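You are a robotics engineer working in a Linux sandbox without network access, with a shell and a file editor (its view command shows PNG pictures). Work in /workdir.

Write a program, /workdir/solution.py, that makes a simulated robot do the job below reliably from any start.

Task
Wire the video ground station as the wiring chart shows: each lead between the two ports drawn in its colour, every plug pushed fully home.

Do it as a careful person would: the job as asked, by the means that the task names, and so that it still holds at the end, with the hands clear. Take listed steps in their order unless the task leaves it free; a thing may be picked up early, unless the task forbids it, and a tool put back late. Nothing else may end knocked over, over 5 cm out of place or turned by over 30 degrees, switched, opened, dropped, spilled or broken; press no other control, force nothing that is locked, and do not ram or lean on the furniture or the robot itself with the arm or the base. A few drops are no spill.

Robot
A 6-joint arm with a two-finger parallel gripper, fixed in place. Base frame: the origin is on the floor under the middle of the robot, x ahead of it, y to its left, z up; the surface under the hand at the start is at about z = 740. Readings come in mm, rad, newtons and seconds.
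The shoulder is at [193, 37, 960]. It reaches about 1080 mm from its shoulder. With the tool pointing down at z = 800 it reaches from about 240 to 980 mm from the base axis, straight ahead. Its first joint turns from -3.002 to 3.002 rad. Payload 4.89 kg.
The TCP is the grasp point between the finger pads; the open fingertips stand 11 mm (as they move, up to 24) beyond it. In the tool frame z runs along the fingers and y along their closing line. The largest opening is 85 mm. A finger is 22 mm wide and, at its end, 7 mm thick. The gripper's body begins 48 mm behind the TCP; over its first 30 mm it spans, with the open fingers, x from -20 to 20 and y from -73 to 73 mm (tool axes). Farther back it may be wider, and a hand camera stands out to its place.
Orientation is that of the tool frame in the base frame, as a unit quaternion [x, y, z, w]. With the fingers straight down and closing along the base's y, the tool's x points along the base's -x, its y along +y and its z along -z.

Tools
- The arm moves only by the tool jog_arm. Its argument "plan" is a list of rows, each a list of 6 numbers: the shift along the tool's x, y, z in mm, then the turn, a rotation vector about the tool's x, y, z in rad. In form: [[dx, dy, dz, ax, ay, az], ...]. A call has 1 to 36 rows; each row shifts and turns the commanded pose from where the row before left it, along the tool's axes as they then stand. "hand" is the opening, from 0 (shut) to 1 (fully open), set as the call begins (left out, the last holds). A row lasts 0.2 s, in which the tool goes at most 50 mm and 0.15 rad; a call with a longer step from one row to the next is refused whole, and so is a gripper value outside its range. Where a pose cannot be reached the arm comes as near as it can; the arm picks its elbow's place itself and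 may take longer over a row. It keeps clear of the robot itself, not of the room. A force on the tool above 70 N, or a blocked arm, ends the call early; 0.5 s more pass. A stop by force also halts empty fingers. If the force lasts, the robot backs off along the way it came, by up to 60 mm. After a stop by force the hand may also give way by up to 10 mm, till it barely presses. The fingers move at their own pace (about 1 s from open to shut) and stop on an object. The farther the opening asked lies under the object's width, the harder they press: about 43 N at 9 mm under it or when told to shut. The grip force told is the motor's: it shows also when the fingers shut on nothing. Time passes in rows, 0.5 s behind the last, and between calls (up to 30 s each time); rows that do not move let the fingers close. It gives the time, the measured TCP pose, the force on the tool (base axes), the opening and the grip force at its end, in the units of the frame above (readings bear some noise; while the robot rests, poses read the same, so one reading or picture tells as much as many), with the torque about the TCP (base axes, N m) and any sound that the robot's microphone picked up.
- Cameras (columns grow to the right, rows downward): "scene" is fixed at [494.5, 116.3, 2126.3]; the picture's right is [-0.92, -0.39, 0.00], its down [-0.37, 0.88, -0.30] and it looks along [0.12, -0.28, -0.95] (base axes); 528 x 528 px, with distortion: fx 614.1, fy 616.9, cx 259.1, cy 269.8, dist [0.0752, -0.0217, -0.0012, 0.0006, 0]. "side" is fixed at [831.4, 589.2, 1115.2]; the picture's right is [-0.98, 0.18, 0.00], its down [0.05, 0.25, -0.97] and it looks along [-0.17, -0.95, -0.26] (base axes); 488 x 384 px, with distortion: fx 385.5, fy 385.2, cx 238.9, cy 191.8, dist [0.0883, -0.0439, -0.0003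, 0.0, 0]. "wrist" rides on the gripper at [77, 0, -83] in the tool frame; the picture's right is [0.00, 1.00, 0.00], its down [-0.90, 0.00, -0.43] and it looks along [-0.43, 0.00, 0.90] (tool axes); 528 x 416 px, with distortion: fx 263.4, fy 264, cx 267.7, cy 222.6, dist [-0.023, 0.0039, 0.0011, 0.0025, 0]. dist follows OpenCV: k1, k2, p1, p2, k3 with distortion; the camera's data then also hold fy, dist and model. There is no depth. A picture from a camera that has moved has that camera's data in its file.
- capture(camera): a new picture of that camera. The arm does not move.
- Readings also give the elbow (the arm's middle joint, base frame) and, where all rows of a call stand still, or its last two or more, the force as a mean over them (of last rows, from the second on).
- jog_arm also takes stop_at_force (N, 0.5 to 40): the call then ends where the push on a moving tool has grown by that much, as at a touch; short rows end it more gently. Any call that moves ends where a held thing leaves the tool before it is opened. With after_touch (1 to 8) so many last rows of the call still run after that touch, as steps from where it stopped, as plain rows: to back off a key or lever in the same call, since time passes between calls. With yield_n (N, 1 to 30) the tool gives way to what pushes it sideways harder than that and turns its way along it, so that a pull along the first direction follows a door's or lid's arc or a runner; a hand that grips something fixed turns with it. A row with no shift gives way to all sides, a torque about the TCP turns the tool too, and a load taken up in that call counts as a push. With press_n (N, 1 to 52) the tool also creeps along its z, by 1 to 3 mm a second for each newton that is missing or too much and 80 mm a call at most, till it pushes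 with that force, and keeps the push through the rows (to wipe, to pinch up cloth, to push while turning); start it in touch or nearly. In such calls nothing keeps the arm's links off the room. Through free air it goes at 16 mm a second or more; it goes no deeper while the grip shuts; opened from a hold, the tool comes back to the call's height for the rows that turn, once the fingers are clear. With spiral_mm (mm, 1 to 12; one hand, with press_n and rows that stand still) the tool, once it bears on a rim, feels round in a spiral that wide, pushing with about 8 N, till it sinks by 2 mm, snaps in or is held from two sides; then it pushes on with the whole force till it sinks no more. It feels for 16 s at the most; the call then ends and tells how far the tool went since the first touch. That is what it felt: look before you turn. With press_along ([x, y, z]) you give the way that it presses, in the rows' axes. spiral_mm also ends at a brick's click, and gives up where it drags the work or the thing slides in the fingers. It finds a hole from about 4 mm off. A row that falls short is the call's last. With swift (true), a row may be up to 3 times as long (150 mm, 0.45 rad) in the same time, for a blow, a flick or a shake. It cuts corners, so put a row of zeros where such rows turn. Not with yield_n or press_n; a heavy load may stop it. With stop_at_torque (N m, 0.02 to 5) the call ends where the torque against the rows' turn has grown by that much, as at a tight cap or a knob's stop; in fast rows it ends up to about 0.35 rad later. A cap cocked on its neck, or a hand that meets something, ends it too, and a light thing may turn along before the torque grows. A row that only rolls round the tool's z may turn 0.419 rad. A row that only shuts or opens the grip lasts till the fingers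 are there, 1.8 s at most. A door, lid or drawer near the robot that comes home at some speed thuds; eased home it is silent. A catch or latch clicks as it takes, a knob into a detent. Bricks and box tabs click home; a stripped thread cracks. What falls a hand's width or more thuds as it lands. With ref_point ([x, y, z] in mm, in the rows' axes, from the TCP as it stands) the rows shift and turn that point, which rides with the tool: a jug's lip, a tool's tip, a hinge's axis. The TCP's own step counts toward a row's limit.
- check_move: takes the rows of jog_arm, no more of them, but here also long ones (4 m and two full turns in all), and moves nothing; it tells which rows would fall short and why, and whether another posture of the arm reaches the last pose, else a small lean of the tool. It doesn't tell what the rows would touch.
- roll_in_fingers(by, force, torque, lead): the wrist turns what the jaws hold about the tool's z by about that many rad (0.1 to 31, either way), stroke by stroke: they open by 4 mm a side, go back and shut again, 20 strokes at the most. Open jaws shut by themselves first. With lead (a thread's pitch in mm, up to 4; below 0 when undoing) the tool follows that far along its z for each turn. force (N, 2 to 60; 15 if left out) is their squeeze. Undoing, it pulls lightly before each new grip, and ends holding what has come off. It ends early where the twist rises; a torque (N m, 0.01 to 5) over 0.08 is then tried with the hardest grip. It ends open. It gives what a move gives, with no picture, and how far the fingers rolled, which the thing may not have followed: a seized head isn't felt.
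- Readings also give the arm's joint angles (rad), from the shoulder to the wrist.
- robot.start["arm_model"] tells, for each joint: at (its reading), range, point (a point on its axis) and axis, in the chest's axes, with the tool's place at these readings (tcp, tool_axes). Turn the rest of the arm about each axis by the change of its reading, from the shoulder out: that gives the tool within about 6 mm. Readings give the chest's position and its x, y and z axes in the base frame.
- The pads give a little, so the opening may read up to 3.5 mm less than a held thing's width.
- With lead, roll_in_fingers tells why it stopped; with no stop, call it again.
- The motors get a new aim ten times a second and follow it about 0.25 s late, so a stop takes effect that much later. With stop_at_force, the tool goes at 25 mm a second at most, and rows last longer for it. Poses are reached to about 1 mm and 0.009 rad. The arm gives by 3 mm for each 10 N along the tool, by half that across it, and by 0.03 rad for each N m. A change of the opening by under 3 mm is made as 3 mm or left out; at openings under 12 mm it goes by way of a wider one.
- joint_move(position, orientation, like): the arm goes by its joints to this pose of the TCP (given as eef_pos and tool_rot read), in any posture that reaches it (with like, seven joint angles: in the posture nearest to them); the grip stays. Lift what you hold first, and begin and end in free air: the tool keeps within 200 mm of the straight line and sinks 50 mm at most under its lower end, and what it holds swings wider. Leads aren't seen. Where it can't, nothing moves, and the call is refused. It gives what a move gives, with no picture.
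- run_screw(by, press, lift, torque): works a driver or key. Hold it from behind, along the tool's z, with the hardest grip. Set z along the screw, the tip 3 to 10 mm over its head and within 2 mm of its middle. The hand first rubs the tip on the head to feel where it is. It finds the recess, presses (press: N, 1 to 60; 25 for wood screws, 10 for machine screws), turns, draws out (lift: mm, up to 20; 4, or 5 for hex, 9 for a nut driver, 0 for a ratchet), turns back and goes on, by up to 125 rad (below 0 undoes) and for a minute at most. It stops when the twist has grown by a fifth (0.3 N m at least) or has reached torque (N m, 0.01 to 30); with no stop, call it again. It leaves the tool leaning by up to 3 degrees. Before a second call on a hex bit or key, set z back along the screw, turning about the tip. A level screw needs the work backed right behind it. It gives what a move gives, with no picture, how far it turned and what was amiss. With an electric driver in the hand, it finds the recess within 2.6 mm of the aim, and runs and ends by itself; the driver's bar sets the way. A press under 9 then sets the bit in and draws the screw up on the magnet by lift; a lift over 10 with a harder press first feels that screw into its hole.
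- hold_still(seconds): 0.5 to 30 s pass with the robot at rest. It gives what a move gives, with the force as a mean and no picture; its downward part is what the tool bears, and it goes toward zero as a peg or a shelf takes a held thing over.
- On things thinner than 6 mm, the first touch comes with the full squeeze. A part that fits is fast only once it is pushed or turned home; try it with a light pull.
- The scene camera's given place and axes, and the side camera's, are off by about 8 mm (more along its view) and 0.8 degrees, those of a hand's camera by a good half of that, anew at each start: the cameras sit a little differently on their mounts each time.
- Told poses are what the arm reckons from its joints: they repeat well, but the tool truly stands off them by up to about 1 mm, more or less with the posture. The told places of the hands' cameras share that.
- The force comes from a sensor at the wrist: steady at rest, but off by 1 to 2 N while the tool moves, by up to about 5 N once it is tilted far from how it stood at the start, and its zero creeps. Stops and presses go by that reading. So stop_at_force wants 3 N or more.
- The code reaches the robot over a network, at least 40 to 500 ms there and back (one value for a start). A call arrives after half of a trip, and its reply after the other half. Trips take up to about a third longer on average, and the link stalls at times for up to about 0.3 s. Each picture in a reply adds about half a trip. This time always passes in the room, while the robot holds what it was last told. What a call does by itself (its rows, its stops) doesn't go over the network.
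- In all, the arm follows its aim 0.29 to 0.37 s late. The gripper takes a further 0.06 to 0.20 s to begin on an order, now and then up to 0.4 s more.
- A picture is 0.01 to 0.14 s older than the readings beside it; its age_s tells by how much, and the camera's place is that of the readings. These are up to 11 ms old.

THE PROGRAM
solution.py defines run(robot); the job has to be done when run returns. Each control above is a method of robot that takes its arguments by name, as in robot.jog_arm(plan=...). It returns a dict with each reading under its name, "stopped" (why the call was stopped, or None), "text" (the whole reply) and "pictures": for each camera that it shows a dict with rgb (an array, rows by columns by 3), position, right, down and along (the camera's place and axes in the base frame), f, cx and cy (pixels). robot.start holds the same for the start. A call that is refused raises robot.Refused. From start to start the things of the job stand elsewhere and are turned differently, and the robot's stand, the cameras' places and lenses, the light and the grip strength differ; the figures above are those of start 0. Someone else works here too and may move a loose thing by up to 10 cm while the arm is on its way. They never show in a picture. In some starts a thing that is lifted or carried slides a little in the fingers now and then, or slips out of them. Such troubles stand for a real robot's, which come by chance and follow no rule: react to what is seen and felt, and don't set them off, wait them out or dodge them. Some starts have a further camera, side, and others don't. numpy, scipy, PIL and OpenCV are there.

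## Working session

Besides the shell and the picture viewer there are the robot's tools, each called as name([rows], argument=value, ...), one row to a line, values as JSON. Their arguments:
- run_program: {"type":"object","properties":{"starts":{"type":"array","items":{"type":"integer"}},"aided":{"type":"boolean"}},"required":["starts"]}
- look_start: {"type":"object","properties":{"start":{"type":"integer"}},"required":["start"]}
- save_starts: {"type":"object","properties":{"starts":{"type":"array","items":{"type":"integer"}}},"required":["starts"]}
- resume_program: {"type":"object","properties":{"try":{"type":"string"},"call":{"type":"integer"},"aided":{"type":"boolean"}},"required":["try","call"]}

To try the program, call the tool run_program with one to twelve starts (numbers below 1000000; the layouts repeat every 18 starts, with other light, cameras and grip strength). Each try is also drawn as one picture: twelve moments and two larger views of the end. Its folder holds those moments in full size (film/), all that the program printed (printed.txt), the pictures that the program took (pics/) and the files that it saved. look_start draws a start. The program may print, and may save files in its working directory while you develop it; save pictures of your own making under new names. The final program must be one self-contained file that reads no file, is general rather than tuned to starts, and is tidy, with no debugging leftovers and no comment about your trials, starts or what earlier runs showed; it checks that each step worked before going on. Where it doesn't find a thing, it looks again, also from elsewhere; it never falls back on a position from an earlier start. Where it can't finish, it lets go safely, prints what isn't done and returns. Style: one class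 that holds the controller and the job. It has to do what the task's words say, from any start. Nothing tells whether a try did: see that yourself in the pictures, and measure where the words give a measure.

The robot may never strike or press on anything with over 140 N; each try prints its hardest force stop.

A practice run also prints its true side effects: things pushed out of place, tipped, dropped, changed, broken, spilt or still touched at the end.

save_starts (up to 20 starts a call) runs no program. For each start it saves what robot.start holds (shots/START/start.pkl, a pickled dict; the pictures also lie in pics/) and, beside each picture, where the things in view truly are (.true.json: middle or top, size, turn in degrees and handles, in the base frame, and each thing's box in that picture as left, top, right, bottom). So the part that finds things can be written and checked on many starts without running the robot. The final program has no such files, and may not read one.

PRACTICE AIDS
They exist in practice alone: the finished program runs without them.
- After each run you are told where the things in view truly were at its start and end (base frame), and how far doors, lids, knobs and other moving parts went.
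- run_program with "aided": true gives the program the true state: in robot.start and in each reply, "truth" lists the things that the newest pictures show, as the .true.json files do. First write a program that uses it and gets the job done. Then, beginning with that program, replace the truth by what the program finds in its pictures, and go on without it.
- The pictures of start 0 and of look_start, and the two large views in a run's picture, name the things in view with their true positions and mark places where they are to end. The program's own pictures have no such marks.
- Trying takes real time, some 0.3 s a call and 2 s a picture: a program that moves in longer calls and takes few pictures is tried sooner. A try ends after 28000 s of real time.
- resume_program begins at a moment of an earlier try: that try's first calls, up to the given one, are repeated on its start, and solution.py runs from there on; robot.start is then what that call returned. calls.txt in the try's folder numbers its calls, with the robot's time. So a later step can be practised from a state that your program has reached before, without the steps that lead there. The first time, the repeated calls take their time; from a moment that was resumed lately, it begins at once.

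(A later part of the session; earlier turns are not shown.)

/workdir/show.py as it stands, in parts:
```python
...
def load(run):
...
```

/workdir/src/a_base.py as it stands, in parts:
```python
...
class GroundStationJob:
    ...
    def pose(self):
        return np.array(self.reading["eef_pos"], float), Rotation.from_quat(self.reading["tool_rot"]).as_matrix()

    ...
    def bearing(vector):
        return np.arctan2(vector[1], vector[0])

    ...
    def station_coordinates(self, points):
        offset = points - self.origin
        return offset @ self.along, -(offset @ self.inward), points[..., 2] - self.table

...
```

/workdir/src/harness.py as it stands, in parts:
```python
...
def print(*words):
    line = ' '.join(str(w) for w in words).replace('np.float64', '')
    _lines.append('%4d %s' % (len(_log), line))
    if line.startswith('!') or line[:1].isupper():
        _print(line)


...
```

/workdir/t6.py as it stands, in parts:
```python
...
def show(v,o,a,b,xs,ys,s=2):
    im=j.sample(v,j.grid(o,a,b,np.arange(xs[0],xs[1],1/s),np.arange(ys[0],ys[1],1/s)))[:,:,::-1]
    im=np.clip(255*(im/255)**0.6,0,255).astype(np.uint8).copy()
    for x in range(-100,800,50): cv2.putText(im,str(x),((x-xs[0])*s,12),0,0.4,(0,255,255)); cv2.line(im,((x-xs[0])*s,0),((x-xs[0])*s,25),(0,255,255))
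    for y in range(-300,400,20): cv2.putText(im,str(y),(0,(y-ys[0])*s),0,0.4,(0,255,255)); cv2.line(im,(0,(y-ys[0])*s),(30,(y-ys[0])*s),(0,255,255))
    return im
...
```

run_program(starts=[0,1,4,5,9,14])

```text
start 0: the program ran to its end; ended at 567 s after 261 calls; force stops 0; side effects: none; picture: runs/010_start0/film.png
truly, at the start (base frame, mm): red lead middle [706.0, -25.0, 743.0]; red plug middle [794.0, -79.0, 746.0], turned -144.0 degrees; red plug middle [729.0, -126.0, 746.0], turned -145.0 degrees; green lead middle [692.0, -89.0, 742.0]; green plug middle [789.0, -124.0, 746.0], turned -132.0 degrees; green plug middle [735.0, -183.0, 746.0], turned -132.0 degrees; purple lead middle [545.0, -205.0, 742.0]; purple plug middle [647.0, -189.0, 746.0], turned -104.0 degrees; purple plug middle [628.0, -267.0, 746.0], turned -104.0 degrees; yellow lead middle [440.0, -290.0, 742.0]; yellow plug middle [538.0, -329.0, 746.0], turned -134.0 degrees; yellow plug middle [483.0, -387.0, 746.0], turned -134.0 degrees; white lead middle [324.0, -353.0, 742.0]; white plug middle [413.0, -409.0, 746.0], turned -145.0 degrees; white plug middle [348.0, -455.0, 746.0], turned -145.0 degrees
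truly, at the end (base frame, mm): red lead middle [813.0, -64.0, 758.0]; red plug middle [907.0, -101.0, 776.0], turned -135.0 degrees; red plug middle [849.0, -159.0, 776.0], turned -135.0 degrees; green lead middle [759.0, -172.0, 808.0]; green plug middle [819.0, -189.0, 776.0], turned -135.0 degrees; green plug middle [733.0, -275.0, 776.0], turned -137.0 degrees; purple lead middle [659.0, -232.0, 757.0]; purple plug middle [788.0, -220.0, 776.0], turned -135.0 degrees; purple plug middle [648.0, -360.0, 776.0], turned -135.0 degrees; yellow lead middle [594.0, -284.0, 757.0]; yellow plug middle [701.0, -310.0, 776.0], turned -135.0 degrees; yellow plug middle [619.0, -392.0, 776.0], turned -135.0 degrees; white lead middle [489.0, -388.0, 758.0]; white plug middle [588.0, -423.0, 776.0], turned -135.0 degrees; white plug middle [523.0, -488.0, 776.0], turned -135.0 degrees
!seated 10 567s
cpu 46 try 11 shift by 1 spiral 1 bad width 0 STOP 1 UNSEATED 0

start 1: the program ran to its end; ended at 862 s after 437 calls; force stops 1, the hardest at 70 N; side effects: none; picture: runs/010_start1/film.png
truly, at the start (base frame, mm): red lead middle [788.0, -63.0, 742.0]; red plug middle [879.0, -110.0, 746.0], turned -139.0 degrees; red plug middle [819.0, -162.0, 746.0], turned -143.0 degrees; green lead middle [713.0, -148.0, 742.0]; green plug middle [788.0, -220.0, 746.0], turned -157.0 degrees; green plug middle [714.0, -250.0, 746.0], turned -157.0 degrees; purple lead middle [732.0, -234.0, 743.0]; purple plug middle [807.0, -312.0, 746.0], turned -166.0 degrees; purple plug middle [730.0, -332.0, 746.0], turned -166.0 degrees; yellow lead middle [522.0, -351.0, 742.0]; yellow plug middle [605.0, -417.0, 746.0], turned -151.0 degrees; yellow plug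 middle [535.0, -456.0, 746.0], turned -151.0 degrees; white lead middle [490.0, -497.0, 742.0]; white plug middle [600.0, -511.0, 746.0], turned -127.0 degrees; white plug middle [553.0, -575.0, 746.0], turned -127.0 degrees
truly, at the end (base frame, mm): red lead middle [818.0, -156.0, 751.0]; red plug middle [918.0, -127.0, 746.0], turned -108.0 degrees; red plug middle [884.0, -265.0, 776.0], turned -135.0 degrees; green lead middle [746.0, -273.0, 758.0]; green plug middle [854.0, -296.0, 776.0], turned -135.0 degrees; green plug middle [768.0, -382.0, 776.0], turned -135.0 degrees; purple lead middle [690.0, -340.0, 759.0]; purple plug middle [823.0, -326.0, 775.0], turned -136.0 degrees; purple plug middle [683.0, -467.0, 776.0], turned -135.0 degrees; yellow lead middle [618.0, -327.0, 749.0]; yellow plug middle [737.0, -416.0, 776.0], turned -135.0 degrees; yellow plug middle [542.0, -407.0, 746.0], turned -171.0 degrees; white lead middle [504.0, -455.0, 751.0]; white plug middle [624.0, -529.0, 776.0], turned -135.0 degrees; white plug middle [457.0, -549.0, 746.0], turned -175.0 degrees
truly, parts that move: door lever turns from 0 (shut) to 40 (open) degrees: -0 at the start, -0 to -0 on the way, -0 at the end
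!seated 1 861s
cpu 71 try 20 shift by 0 spiral 0 bad width 2 STOP 5 UNSEATED 6

start 4: the program ran to its end; ended at 539 s after 264 calls; force stops 0; side effects: none; picture: runs/010_start4/film.png
truly, at the start (base frame, mm): red lead middle [716.0, -33.0, 742.0]; red plug middle [812.0, -70.0, 746.0], turned -134.0 degrees; red plug middle [757.0, -127.0, 746.0], turned -134.0 degrees; green lead middle [629.0, -182.0, 742.0]; green plug middle [730.0, -206.0, 746.0], turned -126.0 degrees; green plug middle [683.0, -270.0, 746.0], turned -126.0 degrees; purple lead middle [483.0, -211.0, 743.0]; purple plug middle [569.0, -269.0, 746.0], turned -147.0 degrees; purple plug middle [501.0, -312.0, 746.0], turned -147.0 degrees; yellow lead middle [508.0, -303.0, 742.0]; yellow plug middle [599.0, -357.0, 746.0], turned -143.0 degrees; yellow plug middle [535.0, -406.0, 746.0], turned -143.0 degrees; white lead middle [354.0, -318.0, 742.0]; white plug middle [428.0, -393.0, 746.0], turned -157.0 degrees; white plug middle [354.0, -423.0, 746.0], turned -157.0 degrees
truly, at the end (base frame, mm): red lead middle [741.0, -136.0, 758.0]; red plug middle [836.0, -172.0, 776.0], turned -135.0 degrees; red plug middle [778.0, -230.0, 776.0], turned -135.0 degrees; green lead middle [640.0, -239.0, 757.0]; green plug middle [748.0, -260.0, 776.0], turned -135.0 degrees; green plug middle [662.0, -346.0, 776.0], turned -135.0 degrees; purple lead middle [587.0, -302.0, 761.0]; purple plug middle [717.0, -291.0, 776.0], turned -135.0 degrees; purple plug middle [577.0, -431.0, 776.0], turned -135.0 degrees; yellow lead middle [522.0, -355.0, 758.0]; yellow plug middle [631.0, -381.0, 776.0], turned -135.0 degrees; yellow plug middle [548.0, -463.0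, 776.0], turned -135.0 degrees; white lead middle [417.0, -459.0, 758.0]; white plug middle [517.0, -494.0, 776.0], turned -135.0 degrees; white plug middle [452.0, -559.0, 776.0], turned -135.0 degrees
!seated 10 539s
cpu 45 try 11 shift by 0 spiral 0 bad width 0 STOP 0 UNSEATED 0

start 5: the program ran to its end; ended at 618 s after 303 calls; force stops 0; side effects: none; picture: runs/010_start5/film.png
truly, at the start (base frame, mm): red lead middle [717.0, -78.0, 742.0]; red plug middle [810.0, -123.0, 746.0], turned -139.0 degrees; red plug middle [749.0, -175.0, 746.0], turned -139.0 degrees; green lead middle [535.0, -137.0, 742.0]; green plug middle [634.0, -163.0, 746.0], turned -128.0 degrees; green plug middle [585.0, -227.0, 746.0], turned -128.0 degrees; purple lead middle [434.0, -296.0, 742.0]; purple plug middle [537.0, -287.0, 746.0], turned -107.0 degrees; purple plug middle [513.0, -363.0, 746.0], turned -107.0 degrees; yellow lead middle [273.0, -291.0, 740.0]; yellow plug middle [368.0, -336.0, 746.0], turned -138.0 degrees; yellow plug middle [309.0, -390.0, 746.0], turned -138.0 degrees; white lead middle [150.0, -364.0, 727.0]; white plug middle [247.0, -398.0, 746.0], turned -133.0 degrees; white plug middle [193.0, -457.0, 746.0], turned -133.0 degrees
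truly, at the end (base frame, mm): red lead middle [671.0, -135.0, 758.0]; red plug middle [766.0, -172.0, 776.0], turned -135.0 degrees; red plug middle [708.0, -230.0, 776.0], turned -135.0 degrees; green lead middle [569.0, -239.0, 758.0]; green plug middle [677.0, -260.0, 776.0], turned -135.0 degrees; green plug middle [591.0, -346.0, 776.0], turned -135.0 degrees; purple lead middle [517.0, -303.0, 756.0]; purple plug middle [647.0, -290.0, 776.0], turned -135.0 degrees; purple plug middle [506.0, -431.0, 776.0], turned -135.0 degrees; yellow lead middle [452.0, -355.0, 757.0]; yellow plug middle [560.0, -380.0, 776.0], turned -135.0 degrees; yellow plug middle [477.0, -463.0, 776.0], turned -135.0 degrees; white lead middle [347.0, -459.0, 758.0]; white plug middle [447.0, -494.0, 776.0], turned -135.0 degrees; white plug middle [382.0, -559.0, 776.0], turned -135.0 degrees
!seated 10 617s
cpu 48 try 13 shift by 1 spiral 0 bad width 0 STOP 1 UNSEATED 0

start 9: the program ran to its end; ended at 612 s after 274 calls; force stops 0; side effects: none; picture: runs/010_start9/film.png
truly, at the start (base frame, mm): red lead middle [645.0, -30.0, 742.0]; red plug middle [740.0, -71.0, 746.0], turned -136.0 degrees; red plug middle [681.0, -126.0, 746.0], turned -137.0 degrees; green lead middle [723.0, -73.0, 742.0]; green plug middle [800.0, -141.0, 746.0], turned -154.0 degrees; green plug middle [728.0, -176.0, 746.0], turned -154.0 degrees; purple lead middle [618.0, -217.0, 742.0]; purple plug middle [699.0, -282.0, 746.0], turned -152.0 degrees; purple plug middle [628.0, -320.0, 746.0], turned -152.0 degrees; yellow lead middle [424.0, -338.0, 742.0]; yellow plug middle [527.0, -362.0, 746.0], turned -125.0 degrees; yellow plug middle [481.0, -427.0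, 746.0], turned -125.0 degrees; white lead middle [285.0, -484.0, 742.0]; white plug middle [390.0, -476.0, 746.0], turned -108.0 degrees; white plug middle [365.0, -552.0, 746.0], turned -108.0 degrees; landing pad middle [132.0, -740.0, 741.0], its own corners [[138.0, -510.0, 741.0], [-96.0, -739.0, 741.0], [139.0, -971.0, 741.0], [189.0, -765.0, 741.0]], 88% lying open
truly, at the end (base frame, mm): red lead middle [782.0, -94.0, 758.0]; red plug middle [872.0, -136.0, 776.0], turned -135.0 degrees; red plug middle [814.0, -194.0, 776.0], turned -135.0 degrees; green lead middle [689.0, -191.0, 766.0]; green plug middle [783.0, -225.0, 776.0], turned -135.0 degrees; green plug middle [697.0, -311.0, 776.0], turned -136.0 degrees; purple lead middle [625.0, -266.0, 756.0]; purple plug middle [753.0, -255.0, 776.0], turned -135.0 degrees; purple plug middle [612.0, -396.0, 776.0], turned -135.0 degrees; yellow lead middle [558.0, -319.0, 757.0]; yellow plug middle [666.0, -345.0, 776.0], turned -135.0 degrees; yellow plug middle [583.0, -428.0, 776.0], turned -135.0 degrees; white lead middle [453.0, -423.0, 758.0]; white plug middle [553.0, -458.0, 776.0], turned -135.0 degrees; white plug middle [488.0, -523.0, 776.0], turned -135.0 degrees
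!seated 10 611s
cpu 46 try 12 shift by 2 spiral 0 bad width 0 STOP 0 UNSEATED 0

start 14: the program ran to its end; ended at 535 s after 259 calls; force stops 0; side effects: none; picture: runs/010_start14/film.png
truly, at the start (base frame, mm): red lead middle [828.0, -88.0, 742.0]; red plug middle [880.0, -177.0, 746.0], turned -172.0 degrees; red plug middle [801.0, -187.0, 746.0], turned -172.0 degrees; green lead middle [683.0, -259.0, 742.0]; green plug middle [786.0, -253.0, 746.0], turned -109.0 degrees; green plug middle [759.0, -329.0, 746.0], turned -109.0 degrees; purple lead middle [550.0, -290.0, 742.0]; purple plug middle [633.0, -352.0, 746.0], turned -150.0 degrees; purple plug middle [564.0, -392.0, 746.0], turned -150.0 degrees; yellow lead middle [507.0, -408.0, 742.0]; yellow plug middle [605.0, -457.0, 746.0], turned -143.0 degrees; yellow plug middle [540.0, -505.0, 746.0], turned -143.0 degrees; white lead middle [300.0, -470.0, 740.0]; white plug middle [404.0, -487.0, 746.0], turned -122.0 degrees; white plug middle [362.0, -555.0, 746.0], turned -122.0 degrees
truly, at the end (base frame, mm): red lead middle [812.0, -206.0, 758.0]; red plug middle [907.0, -242.0, 776.0], turned -135.0 degrees; red plug middle [849.0, -300.0, 776.0], turned -135.0 degrees; green lead middle [710.0, -309.0, 757.0]; green plug middle [819.0, -331.0, 776.0], turned -135.0 degrees; green plug middle [732.0, -417.0, 776.0], turned -135.0 degrees; purple lead middle [659.0, -371.0, 761.0]; purple plug middle [788.0, -361.0, 776.0], turned -135.0 degrees; purple plug middle [647.0, -502.0, 776.0], turned -135.0 degrees; yellow lead middle [582.0, -439.0, 772.0]; yellow plug middle [701.0, -451.0, 776.0], turned -135.0 degrees; yellow plug middle [619.0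, -534.0, 776.0], turned -135.0 degrees; white lead middle [488.0, -530.0, 758.0]; white plug middle [588.0, -564.0, 776.0], turned -135.0 degrees; white plug middle [523.0, -629.0, 776.0], turned -135.0 degrees
!seated 10 535s
cpu 44 try 11 shift by 1 spiral 0 bad width 0 STOP 0 UNSEATED 0
```

```bash
cd /workdir; grep -v "down: short\|  seen\|plan cost\|close:\|push 9" runs/010_start1/dbg.txt | cut -c1-170 | sed -n '1,200p' | awk 'NR<3 || NR>22' | head -70
```

```text
   9     STOP stopped in row 9: the force on the tool passed its limit at 70 N (the readings are from after the stop); the commanded pose is now the measured one None
  10 table 741.20 [-0.4, -0.3, -0.5]
 119   width 12.9 [-20.   -0.6  17.7] [-1.    -0.    -0.002]
 122   held: edges [(0.5), (0.25), (0.25)] fix 0.2 0.1 -0.006 w 12.9
 126   push 24: gap -3.9 snap [ 0.5 -0.6] [-18.1, 15.5, 3.6]
 133   gaps 2:0.7/1.0 3:1.2/1.0 5:0.5/1.0
 133 yellow try 7 271s [470. 116.] -50 q 0.96
 141   width 12.9 [-20.3  -1.   17.4] [-1.    -0.    -0.007]
 144   held: edges [(0.75), (0.75), (0.75)] fix 0.4 0.4 -0.004 w 12.9
 145     STOP stopped in row 3: the force on the tool changed by as much as was asked; the commanded pose now lies on the row's line, as far along as the tool got None
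 157   gaps 2:0.8/1.0 3:1.3/1.0 5:0.5/1.0
 157 white try 8 320s [457.  30.] 10 q 0.93
 164   width 12.9 [-20.2   0.1  17.3] [-1.    -0.     0.001]
 167   held: edges [(0.25), (0.25), (0.0)] fix 0.1 0.0 -0.007 w 12.9
 170   push 24: gap -3.0 snap [ 0.7 -0.2] [-17.0, 16.3, 3.6]
 172     STOP stopped in row 3: the force on the tool changed by as much as was asked; the commanded pose now lies on the row's line, as far along as the tool got None
 177   gaps 2:0.4/1.0 3:0.9/1.0 5:0.2/1.0 8:0.5/1.0
 177 purple try 6 364s [241.  63.] -10 q 0.98
 185   width 12.9 [-20.1   0.1  17.4] [-1.  0. -0.]
 188   held: edges [(0.5), (0.5), (0.25)] fix 0.2 0.2 -0.008 w 12.9
 192   push 24: gap -3.6 snap [ 0.3 -0.5] [-18.7, 13.9, 4.2]
 199   gaps 2:1.0/1.0 3:1.2/1.0 5:0.4/1.0 6:1.0/1.0 8:0.3/1.0
 199 green try 4 414s [203. 135.] -40 q 0.96
 207   width 12.9 [-20.2  -0.9  17.8] [-1. -0.  0.]
 210   held: edges [(0.75), (0.5), (0.25)] fix 0.3 0.2 -0.012 w 12.9
 214   push 24: gap -4.5 snap [ 0.3 -0.1] [-21.1, 13.8, 5.1]
 216     STOP stopped in row 2: the force on the tool changed by as much as was asked; the commanded pose now lies on the row's line, as far along as the tool got None
 221   gaps 2:0.5/1.0 3:1.0/1.0 4:0.8/1.0 5:0.3/1.0 6:0.5/1.0 8:0.4/1.0
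 221 red try 1 461s [ 56. 119.] 0 q 0.93
 229   width 12.9 [-20.8  -0.3  17.3] [-1.    -0.     0.004]
 232   held: edges [(0.5), (0.25), (0.0)] fix 0.1 0.1 -0.011 w 12.9
 236   push 24: gap -3.4 snap [0.4 0.2] [-20.3, 13.1, 4.0]
 243   gaps 1:1.1/1.0 2:0.9/1.0 3:1.4/1.0 4:0.8/1.0 5:0.5/1.0 6:1.1/1.0 8:0.6/1.0
 243 red try 0 508s [22. 54.] -10 q 0.95
 251   width 12.9 [-19.2  -1.1  17.4] [-1.    -0.    -0.002]
 263   gaps 1:0.9/1.0 2:0.6/1.0 3:1.1/1.0 4:0.6/1.0 5:0.3/1.0 6:1.2/1.0 8:0.6/1.0
 263 yellow try 7 549s [406.  84.] -30 q 0.92
 271   width 12.9 [-20.1  -0.6  17.4] [-1. -0. -0.]
 274   held: edges [(0.75), (0.75), (0.5)] fix 0.3 0.3 -0.010 w 12.9
 275     STOP stopped in row 3: the force on the tool changed by as much as was asked; the commanded pose now lies on the row's line, as far along as the tool got None
 287   gaps 1:1.3/1.0 2:0.8/1.0 3:1.3/1.0 4:1.3/1.0 5:0.5/1.0 6:0.4/1.0 8:0.3/1.0
 287 white try 9 599s [621.  60.] -40 q 0.86
 294   width 12.9 [-20.5   0.4  18.3] [-1. -0. -0.]
 297   held: edges [(0.5), (0.5), (3.0)] fix 0.6 1.0 0.050 w 12.9
 308   gaps 1:1.1/1.0 2:0.4/1.0 3:1.1/1.0 4:0.8/1.0 5:0.3/1.0 6:1.2/1.0 8:0.4/1.0
 308 white try 9 642s [539.  89.] -20 q 0.87
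 315   width 12.9 [-21.3   0.6  17.9] [-1. -0. -0.]
 318   held: edges [(0.5), (0.25), (3.5)] fix 0.6 1.2 0.063 w 12.9
 329   gaps 1:1.1/1.0 2:1.0/1.0 3:1.0/1.0 4:0.8/1.0 5:0.2/1.0 6:0.5/1.0 8:0.4/1.0
 329 red try 0 686s [-47.  76.] 30 q 0.95
 336   bad width 21.6
 343   gaps 1:1.3/1.0 2:0.1/1.0 3:0.4/1.0 4:0.4/1.0 5:0.3/1.0 6:0.4/1.0 8:0.1/0.9
 343 red try 0 712s [-47.  76.] 30 q 0.86
 350   bad width 21.6
 363   UNSEATED 2 inf
 373   UNSEATED 3 inf
 383   UNSEATED 4 inf
 393   UNSEATED 5 inf
 403   UNSEATED 6 inf
 413   UNSEATED 8 inf
 417   gaps 1:0.5/1.0 2:0.0/0.0 2:0.0/0.0 2:0.0/0.0 2:0.0/0.0 1:0.4/1.0 3:0.0/0.0 3:0.0/0.0 3:0.0/0.0 3:0.0/0.0 1:0.3/1.0 4:0.0/0.0 4:0.0/0.0 4:0.0/0.0 4:0.0/0.0 1:0.3/1.
 417 red try 0 822s [-48.  76.] 30 q 0.97
 423   gaps 1:0.3/1.0
 423 red try 0 832s [-48.  76.] 30 q 0.96
 429   gaps 1:0.4/1.0
 429 red try 0 844s [-48.  76.] 30 q 0.97
 435   gaps 1:0.3/1.0
 435 red try 0 856s [-47.  76.] 30 q 0.95
 437 !seated 1 861s
```

View /workdir/runs/010_start0/film.png

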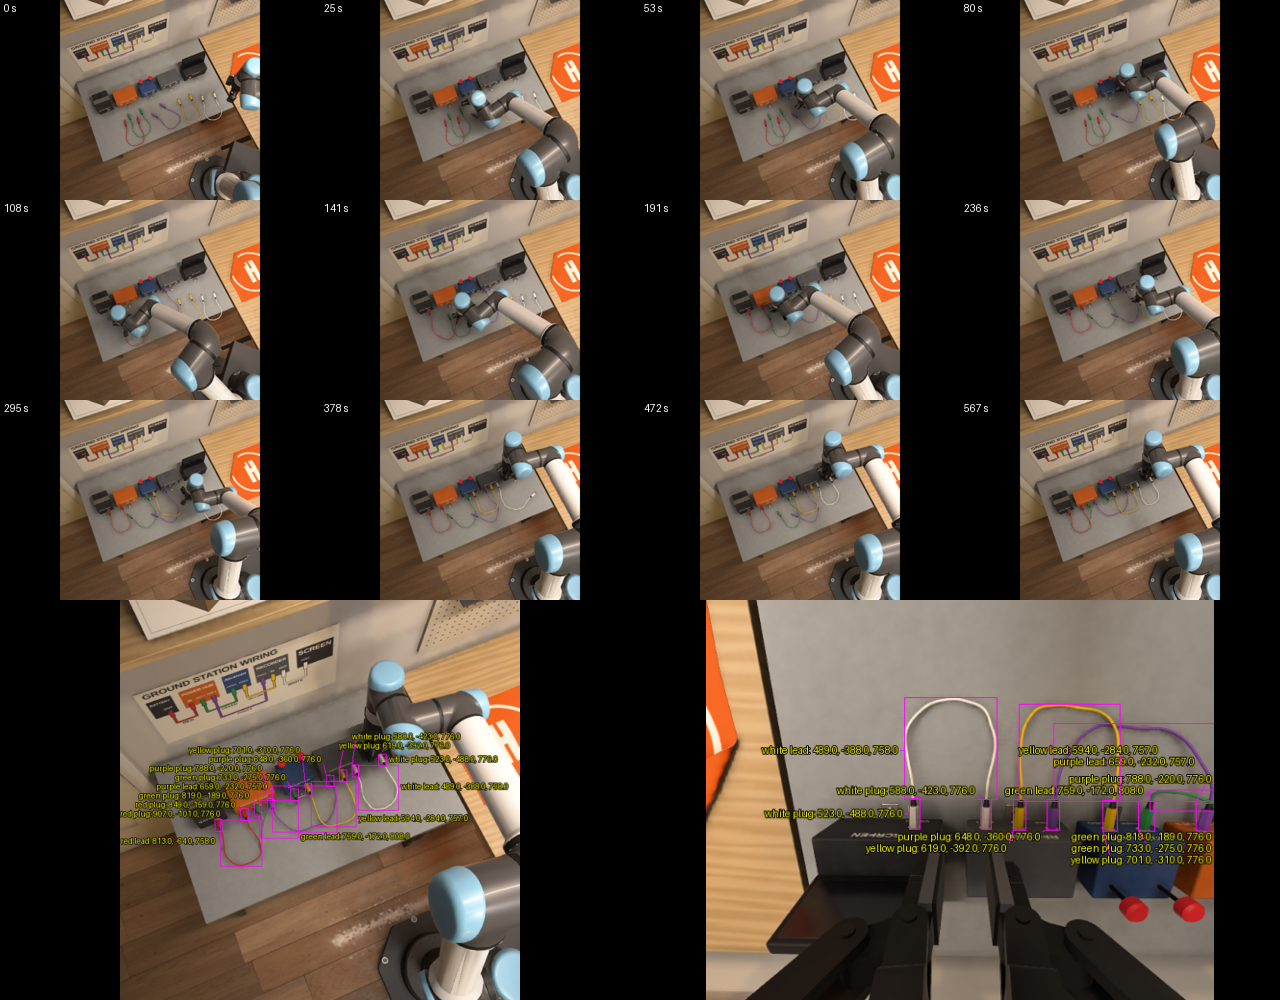

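```bash
cd /workdir && cat > calls.py <<'E'
import sys,show,numpy as np
np.set_printoptions(suppress=True,precision=2,linewidth=200)
r,j=show.load(sys.argv[1])
for rng in sys.argv[2:]:
    a,b=map(int,rng.split('-'))
    for k in range(a,b+1):
        n,kw,res=r.log[k-1]
        if n=='capture': print(k,'capture'); continue
        j.reading=res; p,R=j.pose()
        print(k,len(kw.get('plan',[])),{a:(round(b,2) if np.isscalar(b) else b) for a,b in kw.items() if a!='plan'},np.round(j.station_coordinates(p),1),'yaw %.0f tilt %.0f'%(np.degrees(j.bearing(-R[:,0])-j.heading),np.degrees(np.arccos(-R[2,2]))),'F',res['force'],'w',res['width'],'q',np.array(res['joint angles']) if '-q' in sys.argv[0:1] or len(sys.argv)>3 else '',(res['stopped'] or '')[:40],res.get('heard') or '')
E
python calls.py 010_1 1-11 346-358; grep sightings runs/010_start*/dbg.txt runs/006_start1/printed.txt | cut -c1-170
```

```text
1 11 {'hand': 1.0} [833.9 353.8 218.9] yaw -30 tilt 28 F [-0.2, 1.8, -0.5] w 85.1 q [-1.83  0.08  0.    2.19  2.71  1.33 -0.47]  
2 capture
3 2 {'hand': 1.0} [818.3 382.6 234.4] yaw -30 tilt 32 F [-0.4, 1.2, -0.5] w 85.1 q [-1.89 -0.03  0.    2.29  2.74  1.28 -0.51]  
4 capture
5 14 {'hand': 1.0} [262.8 175.3 209.8] yaw -4 tilt 26 F [-1.5, 0.5, -0.2] w 85.1 q [-0.62  0.31  0.    1.92  2.68  1.65  0.21]  
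6 capture
7 5 {'hand': 0.25} [306.7  28.7 237.8] yaw 0 tilt 11 F [0.2, -0.6, -0.2] w 20.7 q [-0.75  0.84  0.    0.75  1.41  1.54  0.03]  
8 capture
9 9 {'hand': 0.15} [301.5  75.7  23.7] yaw 0 tilt 3 F [0.1, -0.4, -0.6] w 12.9 q [-0.73  0.83  0.    1.38  2.17  1.54  0.05] stopped in row 9: the force on the tool  
10 22 {'stop_at_force': 5} [300.9  77.4  23.5] yaw 0 tilt 2 F [-0.4, -0.3, -0.5] w 12.9 q [-0.73  0.83  0.    1.4   2.19  1.55  0.05] stopped in row 7: the force on the tool  
11 3 {} [293.2  90.4 131.3] yaw -0 tilt 0 F [-0.9, 0.6, 1.0] w 12.9 q [-0.71  0.65  0.    1.41  2.06  1.57  0.08]  
346 7 {'hand': 0.25} [-214.   213.2  121.8] yaw 53 tilt 8 F [-0.1, 1.0, -0.1] w 21.2 q [-0.05  1.06  0.    0.71  1.91  1.59 -0.19]  
347 capture
348 3 {'stop_at_force': 8} [-216.   207.8   81.9] yaw 54 tilt 8 F [-0.5, 1.0, -0.4] w 21.6 q [-0.05  1.11  0.    0.71  1.96  1.59 -0.2 ]  
349 5 {} [-128.    64.    92.4] yaw 54 tilt 8 F [-0.6, 2.0, -0.7] w 21.6 q [-0.23  1.28  0.    0.34  1.76  1.57 -0.38]  
350 11 {'stop_at_force': 5} [-129.6   62.1   77.5] yaw 54 tilt 8 F [-0.4, 0.7, 0.9] w 21.6 q [-0.23  1.31  0.    0.33  1.78  1.57 -0.38]  
351 3 {'hand': 0.25} [-129.7   62.1   77.6] yaw 54 tilt 8 F [-0.2, 0.9, 0.8] w 21.6 q [-0.23  1.31  0.    0.33  1.78  1.57 -0.38]  
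352 3 {'stop_at_force': 10} [-128.    65.2  102. ] yaw 54 tilt 8 F [-0.1, 0.9, 0.0] w 21.6 q [-0.23  1.27  0.    0.34  1.75  1.57 -0.38]  
353 2 {} [-122.5   74.8  178.1] yaw 54 tilt 8 F [-0.7, 0.8, -0.6] w 21.6 q [-0.23  1.2   0.    0.29  1.63  1.57 -0.38]  
354 8 {'hand': 0.25} [-116.3   84.2  254.5] yaw 54 tilt 8 F [-0.6, 0.7, -0.7] w 21.6 q [-0.23  1.23  0.    0.03  1.4   1.57 -0.38]  
355 capture
356 9 {'hand': 0.25} [-108.7   77.3  254.1] yaw 54 tilt 8 F [-0.6, 1.7, -0.2] w 21.6 q [-0.24  1.24  0.    0.02  1.4   1.57 -0.39]  
357 capture
358 12 {'hand': 0.25} [-371.9  316.3  130.3] yaw 54 tilt 17 F [-0.5, 1.1, 0.0] w 21.6 q [0.16 1.27 0.   0.32 1.88 1.62 0.  ]  
runs/010_start0/dbg.txt:  17 sightings [2 4 4 5 5 6 5 5 4 2] mount [-0.434, -2.109, 1.781, 0.002, -0.003, -0.01] cost 7.3 heading -44.91 [ 916.6 -109.8  776. ]
runs/010_start1/dbg.txt:  21 sightings [3 4 4 4 5 6 5 5 4 3] mount [-0.016, 1.197, -4.393, -0.001, -0.015, -0.001] cost 7.0 heading -44.96 [ 952.2 -216.3  776.1]
runs/010_start14/dbg.txt:  17 sightings [2 4 4 5 5 6 5 4 4 2] mount [-1.22, -2.107, 7.294, -0.003, -0.001, 0.003] cost 6.9 heading -44.99 [ 916.6 -252.3  776.1]
runs/010_start4/dbg.txt:  17 sightings [2 4 4 3 6 6 4 5 4 2] mount [2.766, 5.309, -9.79, -0.003, -0.001, 0.007] cost 6.4 heading -45.01 [ 845.3 -182.   776.3]
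runs/010_start5/dbg.txt:  17 sightings [2 4 4 3 5 5 3 4 3 2] mount [-4.694, 3.482, -9.84, -0.004, 0.0, 0.006] cost 6.7 heading -44.95 [ 774.8 -181.1  776.6]
runs/010_start9/dbg.txt:  17 sightings [2 4 4 4 5 6 5 5 4 2] mount [-4.304, -0.973, 4.879, 0.002, -0.001, -0.002] cost 3.6 heading -45.03 [ 881.4 -146.2  776.7]
runs/006_start1/printed.txt:sightings [1 4 3 3 5 6 3 3 3 2] mount [-9.2600e-02  9.0090e-01 -4.1464e+00 -1.2000e-03 -1.5500e-02 -7.0000e-04] cost 5.918376999157376 heading/workdir/show.py:15: RuntimeWarning: invalid value encountered in divide
  v=view(run,ks[1]+1); g=np.median(j.sample(v,j.grid(j.place(110, 60, 0), j.along, -j.inward, np.arange(0, 360, 4), np.arange(0, 160, 4))),axis=(0,1)); j.grey=g/g.mean()
```

```bash
cd /workdir && cat build.sh && wc -l src/*.py && cat src/a_base.py
```

```text
#!/bin/sh
cd /workdir && cat src/a_base.py src/b_station.py src/c_plugs.py src/d_hands.py src/harness.py > solution.py && python -c "import solution"
  247 src/a_base.py
  172 src/b_station.py
  177 src/c_plugs.py
  354 src/d_hands.py
   34 src/harness.py
   13 src/z_collect.py
  997 total
"""Wire the video ground station as the chart on the wall shows."""
import functools
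import itertools
from collections import namedtuple

import cv2
import numpy as np
from scipy.ndimage import distance_transform_edt, gaussian_filter1d
from scipy.optimize import least_squares
from scipy.spatial import cKDTree
from scipy.spatial.transform import Rotation

# All lengths are in mm, angles in rad and forces in N.
UP = np.array([0.0, 0.0, 1.0])
NOMINAL_TABLE = 740.0

# The station: where the ports lie along the row of devices, from the battery to the screen.
PORT_NAMES = ["battery OUT", "hub IN", "hub OUT 1", "hub OUT 2", "receiver POWER", "receiver VIDEO",
              "recorder POWER", "recorder IN", "recorder OUT", "screen VIDEO"]
PORT_ALONG = np.array([0.0, 82.0, 125.0, 168.0, 247.0, 293.0, 367.0, 410.0, 453.0, 545.0])
PORT_HEIGHT = 36.0
RING_RADIUS = 8.5
DEVICE_HEIGHT = 73.0
TABLE_ALONG, TABLE_OUT = (-130.0, 722.0), 268.0

# What the hand keeps off, as ranges along the row, out from the faces and over the table:
# the devices, the aerials, the screen and the tabs that hold the devices down.
OBSTACLES = [(-60, 660, -300, 1, 0, 76), (228, 312, -90, -40, 0, 140), (500, 670, -200, -30, 0, 175),
             *[(along - 13, along + 13, 0, 22, -5, 6) for along in (125, 270, 410, 586)]]

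# The hand's outline at places along the tool's z: the place, x from and to, and y beyond half the opening.
HAND_OUTLINE = np.array([(-160, -45, 95, 40), (-80, -40, 95, 55), (-64, -20, 20, 56), (-48, -20, 20, 52),
                         (-28, -20, 20, 41), (-18, -19, 19, 30), (-13, -14, 14, 22), (5, -11, 11, 14),
                         (23, -11, 11, 7)], float)
FULL_OPENING, GRASP_OPENING = 85.0, 21.0
GRASP_SETBACK, GRASP_DEPTH, HOVER = 21.0, 18.7, 55.0

# The leads: hue and saturation of each colour, and the plugs' build.
COLOURS = {"red": (0.51, 1.5), "yellow": (1.33, 1.2), "green": (2.86, 0.9), "purple": (-0.91, 0.65), "white": None}
PIN_LENGTH = {"red": 10.0, "green": 10.0, "purple": 10.0, "yellow": 14.0, "white": 14.0}
BODY_LENGTH, RELIEF_LENGTH, AXIS_HEIGHT, CORD_LENGTH = 28.0, 10.0, 5.6, 290.0

# A plug: the middle of its body's front face, the way that its pin points, and how clearly it was seen.
Plug = namedtuple("Plug", "colour front direction quality")
# A grid of points on the table, its spacing, their tints, and the points that each lead covers.
TableMap = namedtuple("TableMap", "points cell tints leads")


class GroundStationJob:
    """The arm's controller, its eyes and the wiring job."""

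    def __init__(self, robot):
        self.robot = robot
        self.reading = robot.start
        self.arm = robot.start["arm_model"]
        self.aim = self.pose()
        self.table = NOMINAL_TABLE
        self.mount_error = np.zeros(6)
        camera = robot.start["pictures"]["wrist"]
        position, axes = self.pose()
        self.mount = (axes.T @ (camera["position"] - position), axes.T @ self.view_of(camera)["axes"])
        self.origin = self.along = self.inward = self.heading = self.ports = None
        self.grey, self.dice = np.ones(3), np.random.default_rng(0)
        self.chart, self.seated, self.setbacks = None, set(), np.zeros(len(PORT_NAMES))

    # ------------------------------------------------------------------ moving

    def pose(self):
        return np.array(self.reading["eef_pos"], float), Rotation.from_quat(self.reading["tool_rot"]).as_matrix()

    @staticmethod
    def level(angle):
        return np.array([np.cos(angle), np.sin(angle), 0.0])

    @staticmethod
    def bearing(vector):
        return np.arctan2(vector[1], vector[0])

    def hand_axes(self, heading, tilt=0.0, roll=0.0):
        """Tool axes with the fingers down and the hand camera looking along the heading."""
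        ahead = self.level(heading)
        axes = np.column_stack([-ahead, np.cross(UP, ahead), -UP])
        return axes @ Rotation.from_euler("XY", [roll, -tilt]).as_matrix()

    def jog(self, rows, **options):
        """Run rows on the arm and keep track of the commanded pose."""
        self.reading = self.robot.jog_arm(plan=np.asarray(rows, float).tolist(), **options)
        position, axes = self.aim
        for row in rows:
            position = position + axes @ row[:3]
            axes = axes @ Rotation.from_rotvec(row[3:]).as_matrix()
        self.aim = self.pose() if self.reading["stopped"] else (position, axes)
        return not self.reading["stopped"]

    def move(self, *poses, step=40.0, rest=0, **options):
        """Go through poses on straight lines; False if the arm was stopped on the way."""
        rows = []
        position, axes = self.aim
        for goal, goal_axes in poses:
            turn = Rotation.from_matrix(axes.T @ goal_axes).as_rotvec()
            count = int(np.ceil(max(np.linalg.norm(goal - position) / step, np.linalg.norm(turn) / 0.145, 1)))
            for _ in range(count):
                rows.append(np.r_[axes.T @ (goal - position), turn] / count)
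                axes = axes @ Rotation.from_rotvec(turn / count).as_matrix()
            position = goal
        rows += [np.zeros(6)] * rest
        return all(self.jog(rows[k:k + 36], **options) for k in range(0, len(rows), 36))

    def settle(self):
        """Rest for a moment; gives the mean force on the tool."""
        self.jog(np.zeros((2, 6)))
        return np.array(self.reading["mean force"], float)

    def straighten(self, goal, keep):
        """Make up for the arm's standing off its aim, except in the direction `keep`."""
        error = goal - self.pose()[0]
        error -= (error @ keep) * keep
        if np.linalg.norm(error) > 0.4:
            self.move((self.aim[0] + 0.8 * error, self.aim[1]))

    def travel(self, position, axes, opening):
        """Take the empty hand to a pose, rising first and sinking last, high enough to clear the station."""
        start, start_axes = self.aim
        turn = Rotation.from_matrix(start_axes.T @ axes).as_rotvec()
        top, widest = max(start[2], position[2]), max(opening, self.reading["width"])
        while not all(self.is_clear(np.r_[(start + share * (position - start))[:2], top - 8],
                                    start_axes @ Rotation.from_rotvec(share * turn).as_matrix(), widest)
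                      for share in np.linspace(0, 1, 12)):
            top += 15
        poses = [(np.r_[start[:2], top], start_axes), (np.r_[position[:2], top], axes), (position, axes)]
        if min(start[2], position[2]) > self.table + 180:
            poses = poses[-1:]
        if not self.move(*poses, step=45, hand=opening / FULL_OPENING):
            raise RuntimeError("the arm was stopped on its way: " + self.reading["stopped"])

    def can_reach(self, position, axes):
        """Whether the arm gets to this pose with its elbow still a little bent."""
        arm = self.arm
        chest = np.array(self.robot.start["chest position"], float)
        start, limits = np.array(arm["at"]), np.array(arm["range"])
        angles = np.array(self.reading["joint angles"], float)
        for _ in range(40):
            turn, shift, joints = np.eye(3), np.zeros(3), []
            for point, axis, change in zip(arm["point"], arm["axis"], angles - start):
                joints.append((turn @ point + shift, turn @ axis))
                step = Rotation.from_rotvec(np.multiply(axis, change)).as_matrix()
                shift, turn = shift + turn @ (point - step @ point), turn @ step
            tcp = turn @ arm["tcp"] + shift
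            twist = Rotation.from_matrix(axes @ (turn @ np.transpose(arm["tool_axes"])).T).as_rotvec()
            error = np.r_[position - chest - tcp, 300 * twist]
            if np.linalg.norm(error) < 0.5:
                return True
            slopes = np.array([np.r_[np.cross(axis, tcp - point), 300 * axis] for point, axis in joints])
            change = slopes @ np.linalg.solve(slopes.T @ slopes + 25 * np.eye(6), error)
            angles = np.clip(angles + change * min(1, 0.4 / np.abs(change).max()), limits[:, 0], limits[:, 1])
            angles[3] = max(angles[3], 0.3)
        return False

    @staticmethod
    def finger_reach(opening):
        """How far the fingertips stand beyond the TCP."""
        return np.interp(opening, [13, 30, 60, 85], [23.5, 22.7, 18.5, 11])

    def is_clear(self, position, axes, opening=GRASP_OPENING):
        """Whether the hand in this pose keeps off the station and the plugs that are in."""
        depths = np.arange(-160, 23.1, 3)
        back, forth, aside = (np.interp(depths, HAND_OUTLINE[:, 0], column)[:, None] for column in HAND_OUTLINE.T[1:])
        x, y = (share.ravel() for share in np.meshgrid(np.linspace(0, 1, 5), np.linspace(-1, 1, 11)))
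        hand = np.stack(np.broadcast_arrays(back + (forth - back) * x, (aside + opening / 2) * y, depths[:, None]), -1)
        hand = np.stack(self.station_coordinates(position + hand @ axes.T), -1).reshape(-1, 3)
        plugs = [(PORT_ALONG[k] - 8, PORT_ALONG[k] + 8, 0, 48, 0, PORT_HEIGHT + 8) for k in self.seated]
        return not any(((hand > box[::2]) & (hand < box[1::2])).all(1).any() for box in OBSTACLES + plugs)

    def place(self, along, out, height):
        """A point given along the row of ports, out from the devices' faces and over the table."""
        return np.r_[(self.origin + along * self.along - out * self.inward)[:2], self.table + height]

    def station_coordinates(self, points):
        offset = points - self.origin
        return offset @ self.along, -(offset @ self.inward), points[..., 2] - self.table

    def look_from(self, along, out, height, turn=0.0, tilt=0.0, opening=GRASP_OPENING):
        """Take a hand picture from this place, or from the nearest one that the arm reaches."""
        position, axes = self.place(along, out, height), self.hand_axes(self.heading + turn, tilt)
        for _ in range(20):
            if self.can_reach(position, axes):
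                break
            position[:2] *= 0.98
        while not self.is_clear(position - 10 * UP, axes, opening):
            position[2] += 10
        self.travel(position, axes, opening)
        return self.capture()

    # ------------------------------------------------------------------ cameras

    @staticmethod
    def view_of(picture):
        return {"rgb": picture["rgb"], "position": np.array(picture["position"], float),
                "axes": np.column_stack([picture["right"], picture["down"], picture["along"]]),
                "focal": np.array([picture["f"], picture.get("fy", picture["f"])]),
                "centre": np.array([picture["cx"], picture["cy"]]),
                "dist": np.array(picture.get("dist", np.zeros(5)), float)}

    def capture(self, camera="wrist"):
        view = self.view_of(self.robot.capture(camera=camera)["pictures"][camera])
        if camera != "wrist":
            return view
        axes = view["axes"] @ self.mount[1].T
        view.update(told=(view["position"], view["axes"]), tool=(view["position"] - axes @ self.mount[0], axes),
                    opening=self.reading["width"])
        return self.remounted(view, self.mount_error)

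    @staticmethod
    def remounted(view, error):
        """A hand camera's view, corrected for how the camera truly sits on its mount."""
        position, axes = view["told"]
        return {**view, "position": position + axes @ error[:3],
                "axes": axes @ Rotation.from_rotvec(error[3:]).as_matrix()}

    @staticmethod
    def project(view, points):
        local = (points - view["position"]) @ view["axes"]
        depth = np.maximum(local[..., 2], 1.0)
        x, y = local[..., 0] / depth, local[..., 1] / depth
        k1, k2, p1, p2, k3 = view["dist"]
        r2 = np.minimum(x * x + y * y, 2.5)
        gain = 1 + r2 * (k1 + r2 * (k2 + r2 * k3))
        bent = np.stack([x * gain + 2 * p1 * x * y + p2 * (r2 + 2 * x * x),
                         y * gain + p1 * (r2 + 2 * y * y) + 2 * p2 * x * y], -1)
        return bent * view["focal"] + view["centre"]

    @staticmethod
    def meet(view, points, on, normal):
        """Where the camera's rays through these points meet a plane."""
        rays = points - view["position"]
        return view["position"] + rays * ((on - view["position"]) @ normal / (rays @ normal))[..., None]

    @staticmethod
    def grid(origin, right, down, columns, rows):
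        return origin + columns[None, :, None] * right + rows[:, None, None] * down

    def sample(self, view, points, image=None):
        """What a view shows at a grid of points; 0 outside the picture."""
        image = view["rgb"] if image is None else image
        pixels = self.project(view, points).astype(np.float32)
        return cv2.remap(image.astype(np.float32), pixels, None, cv2.INTER_LINEAR)
```

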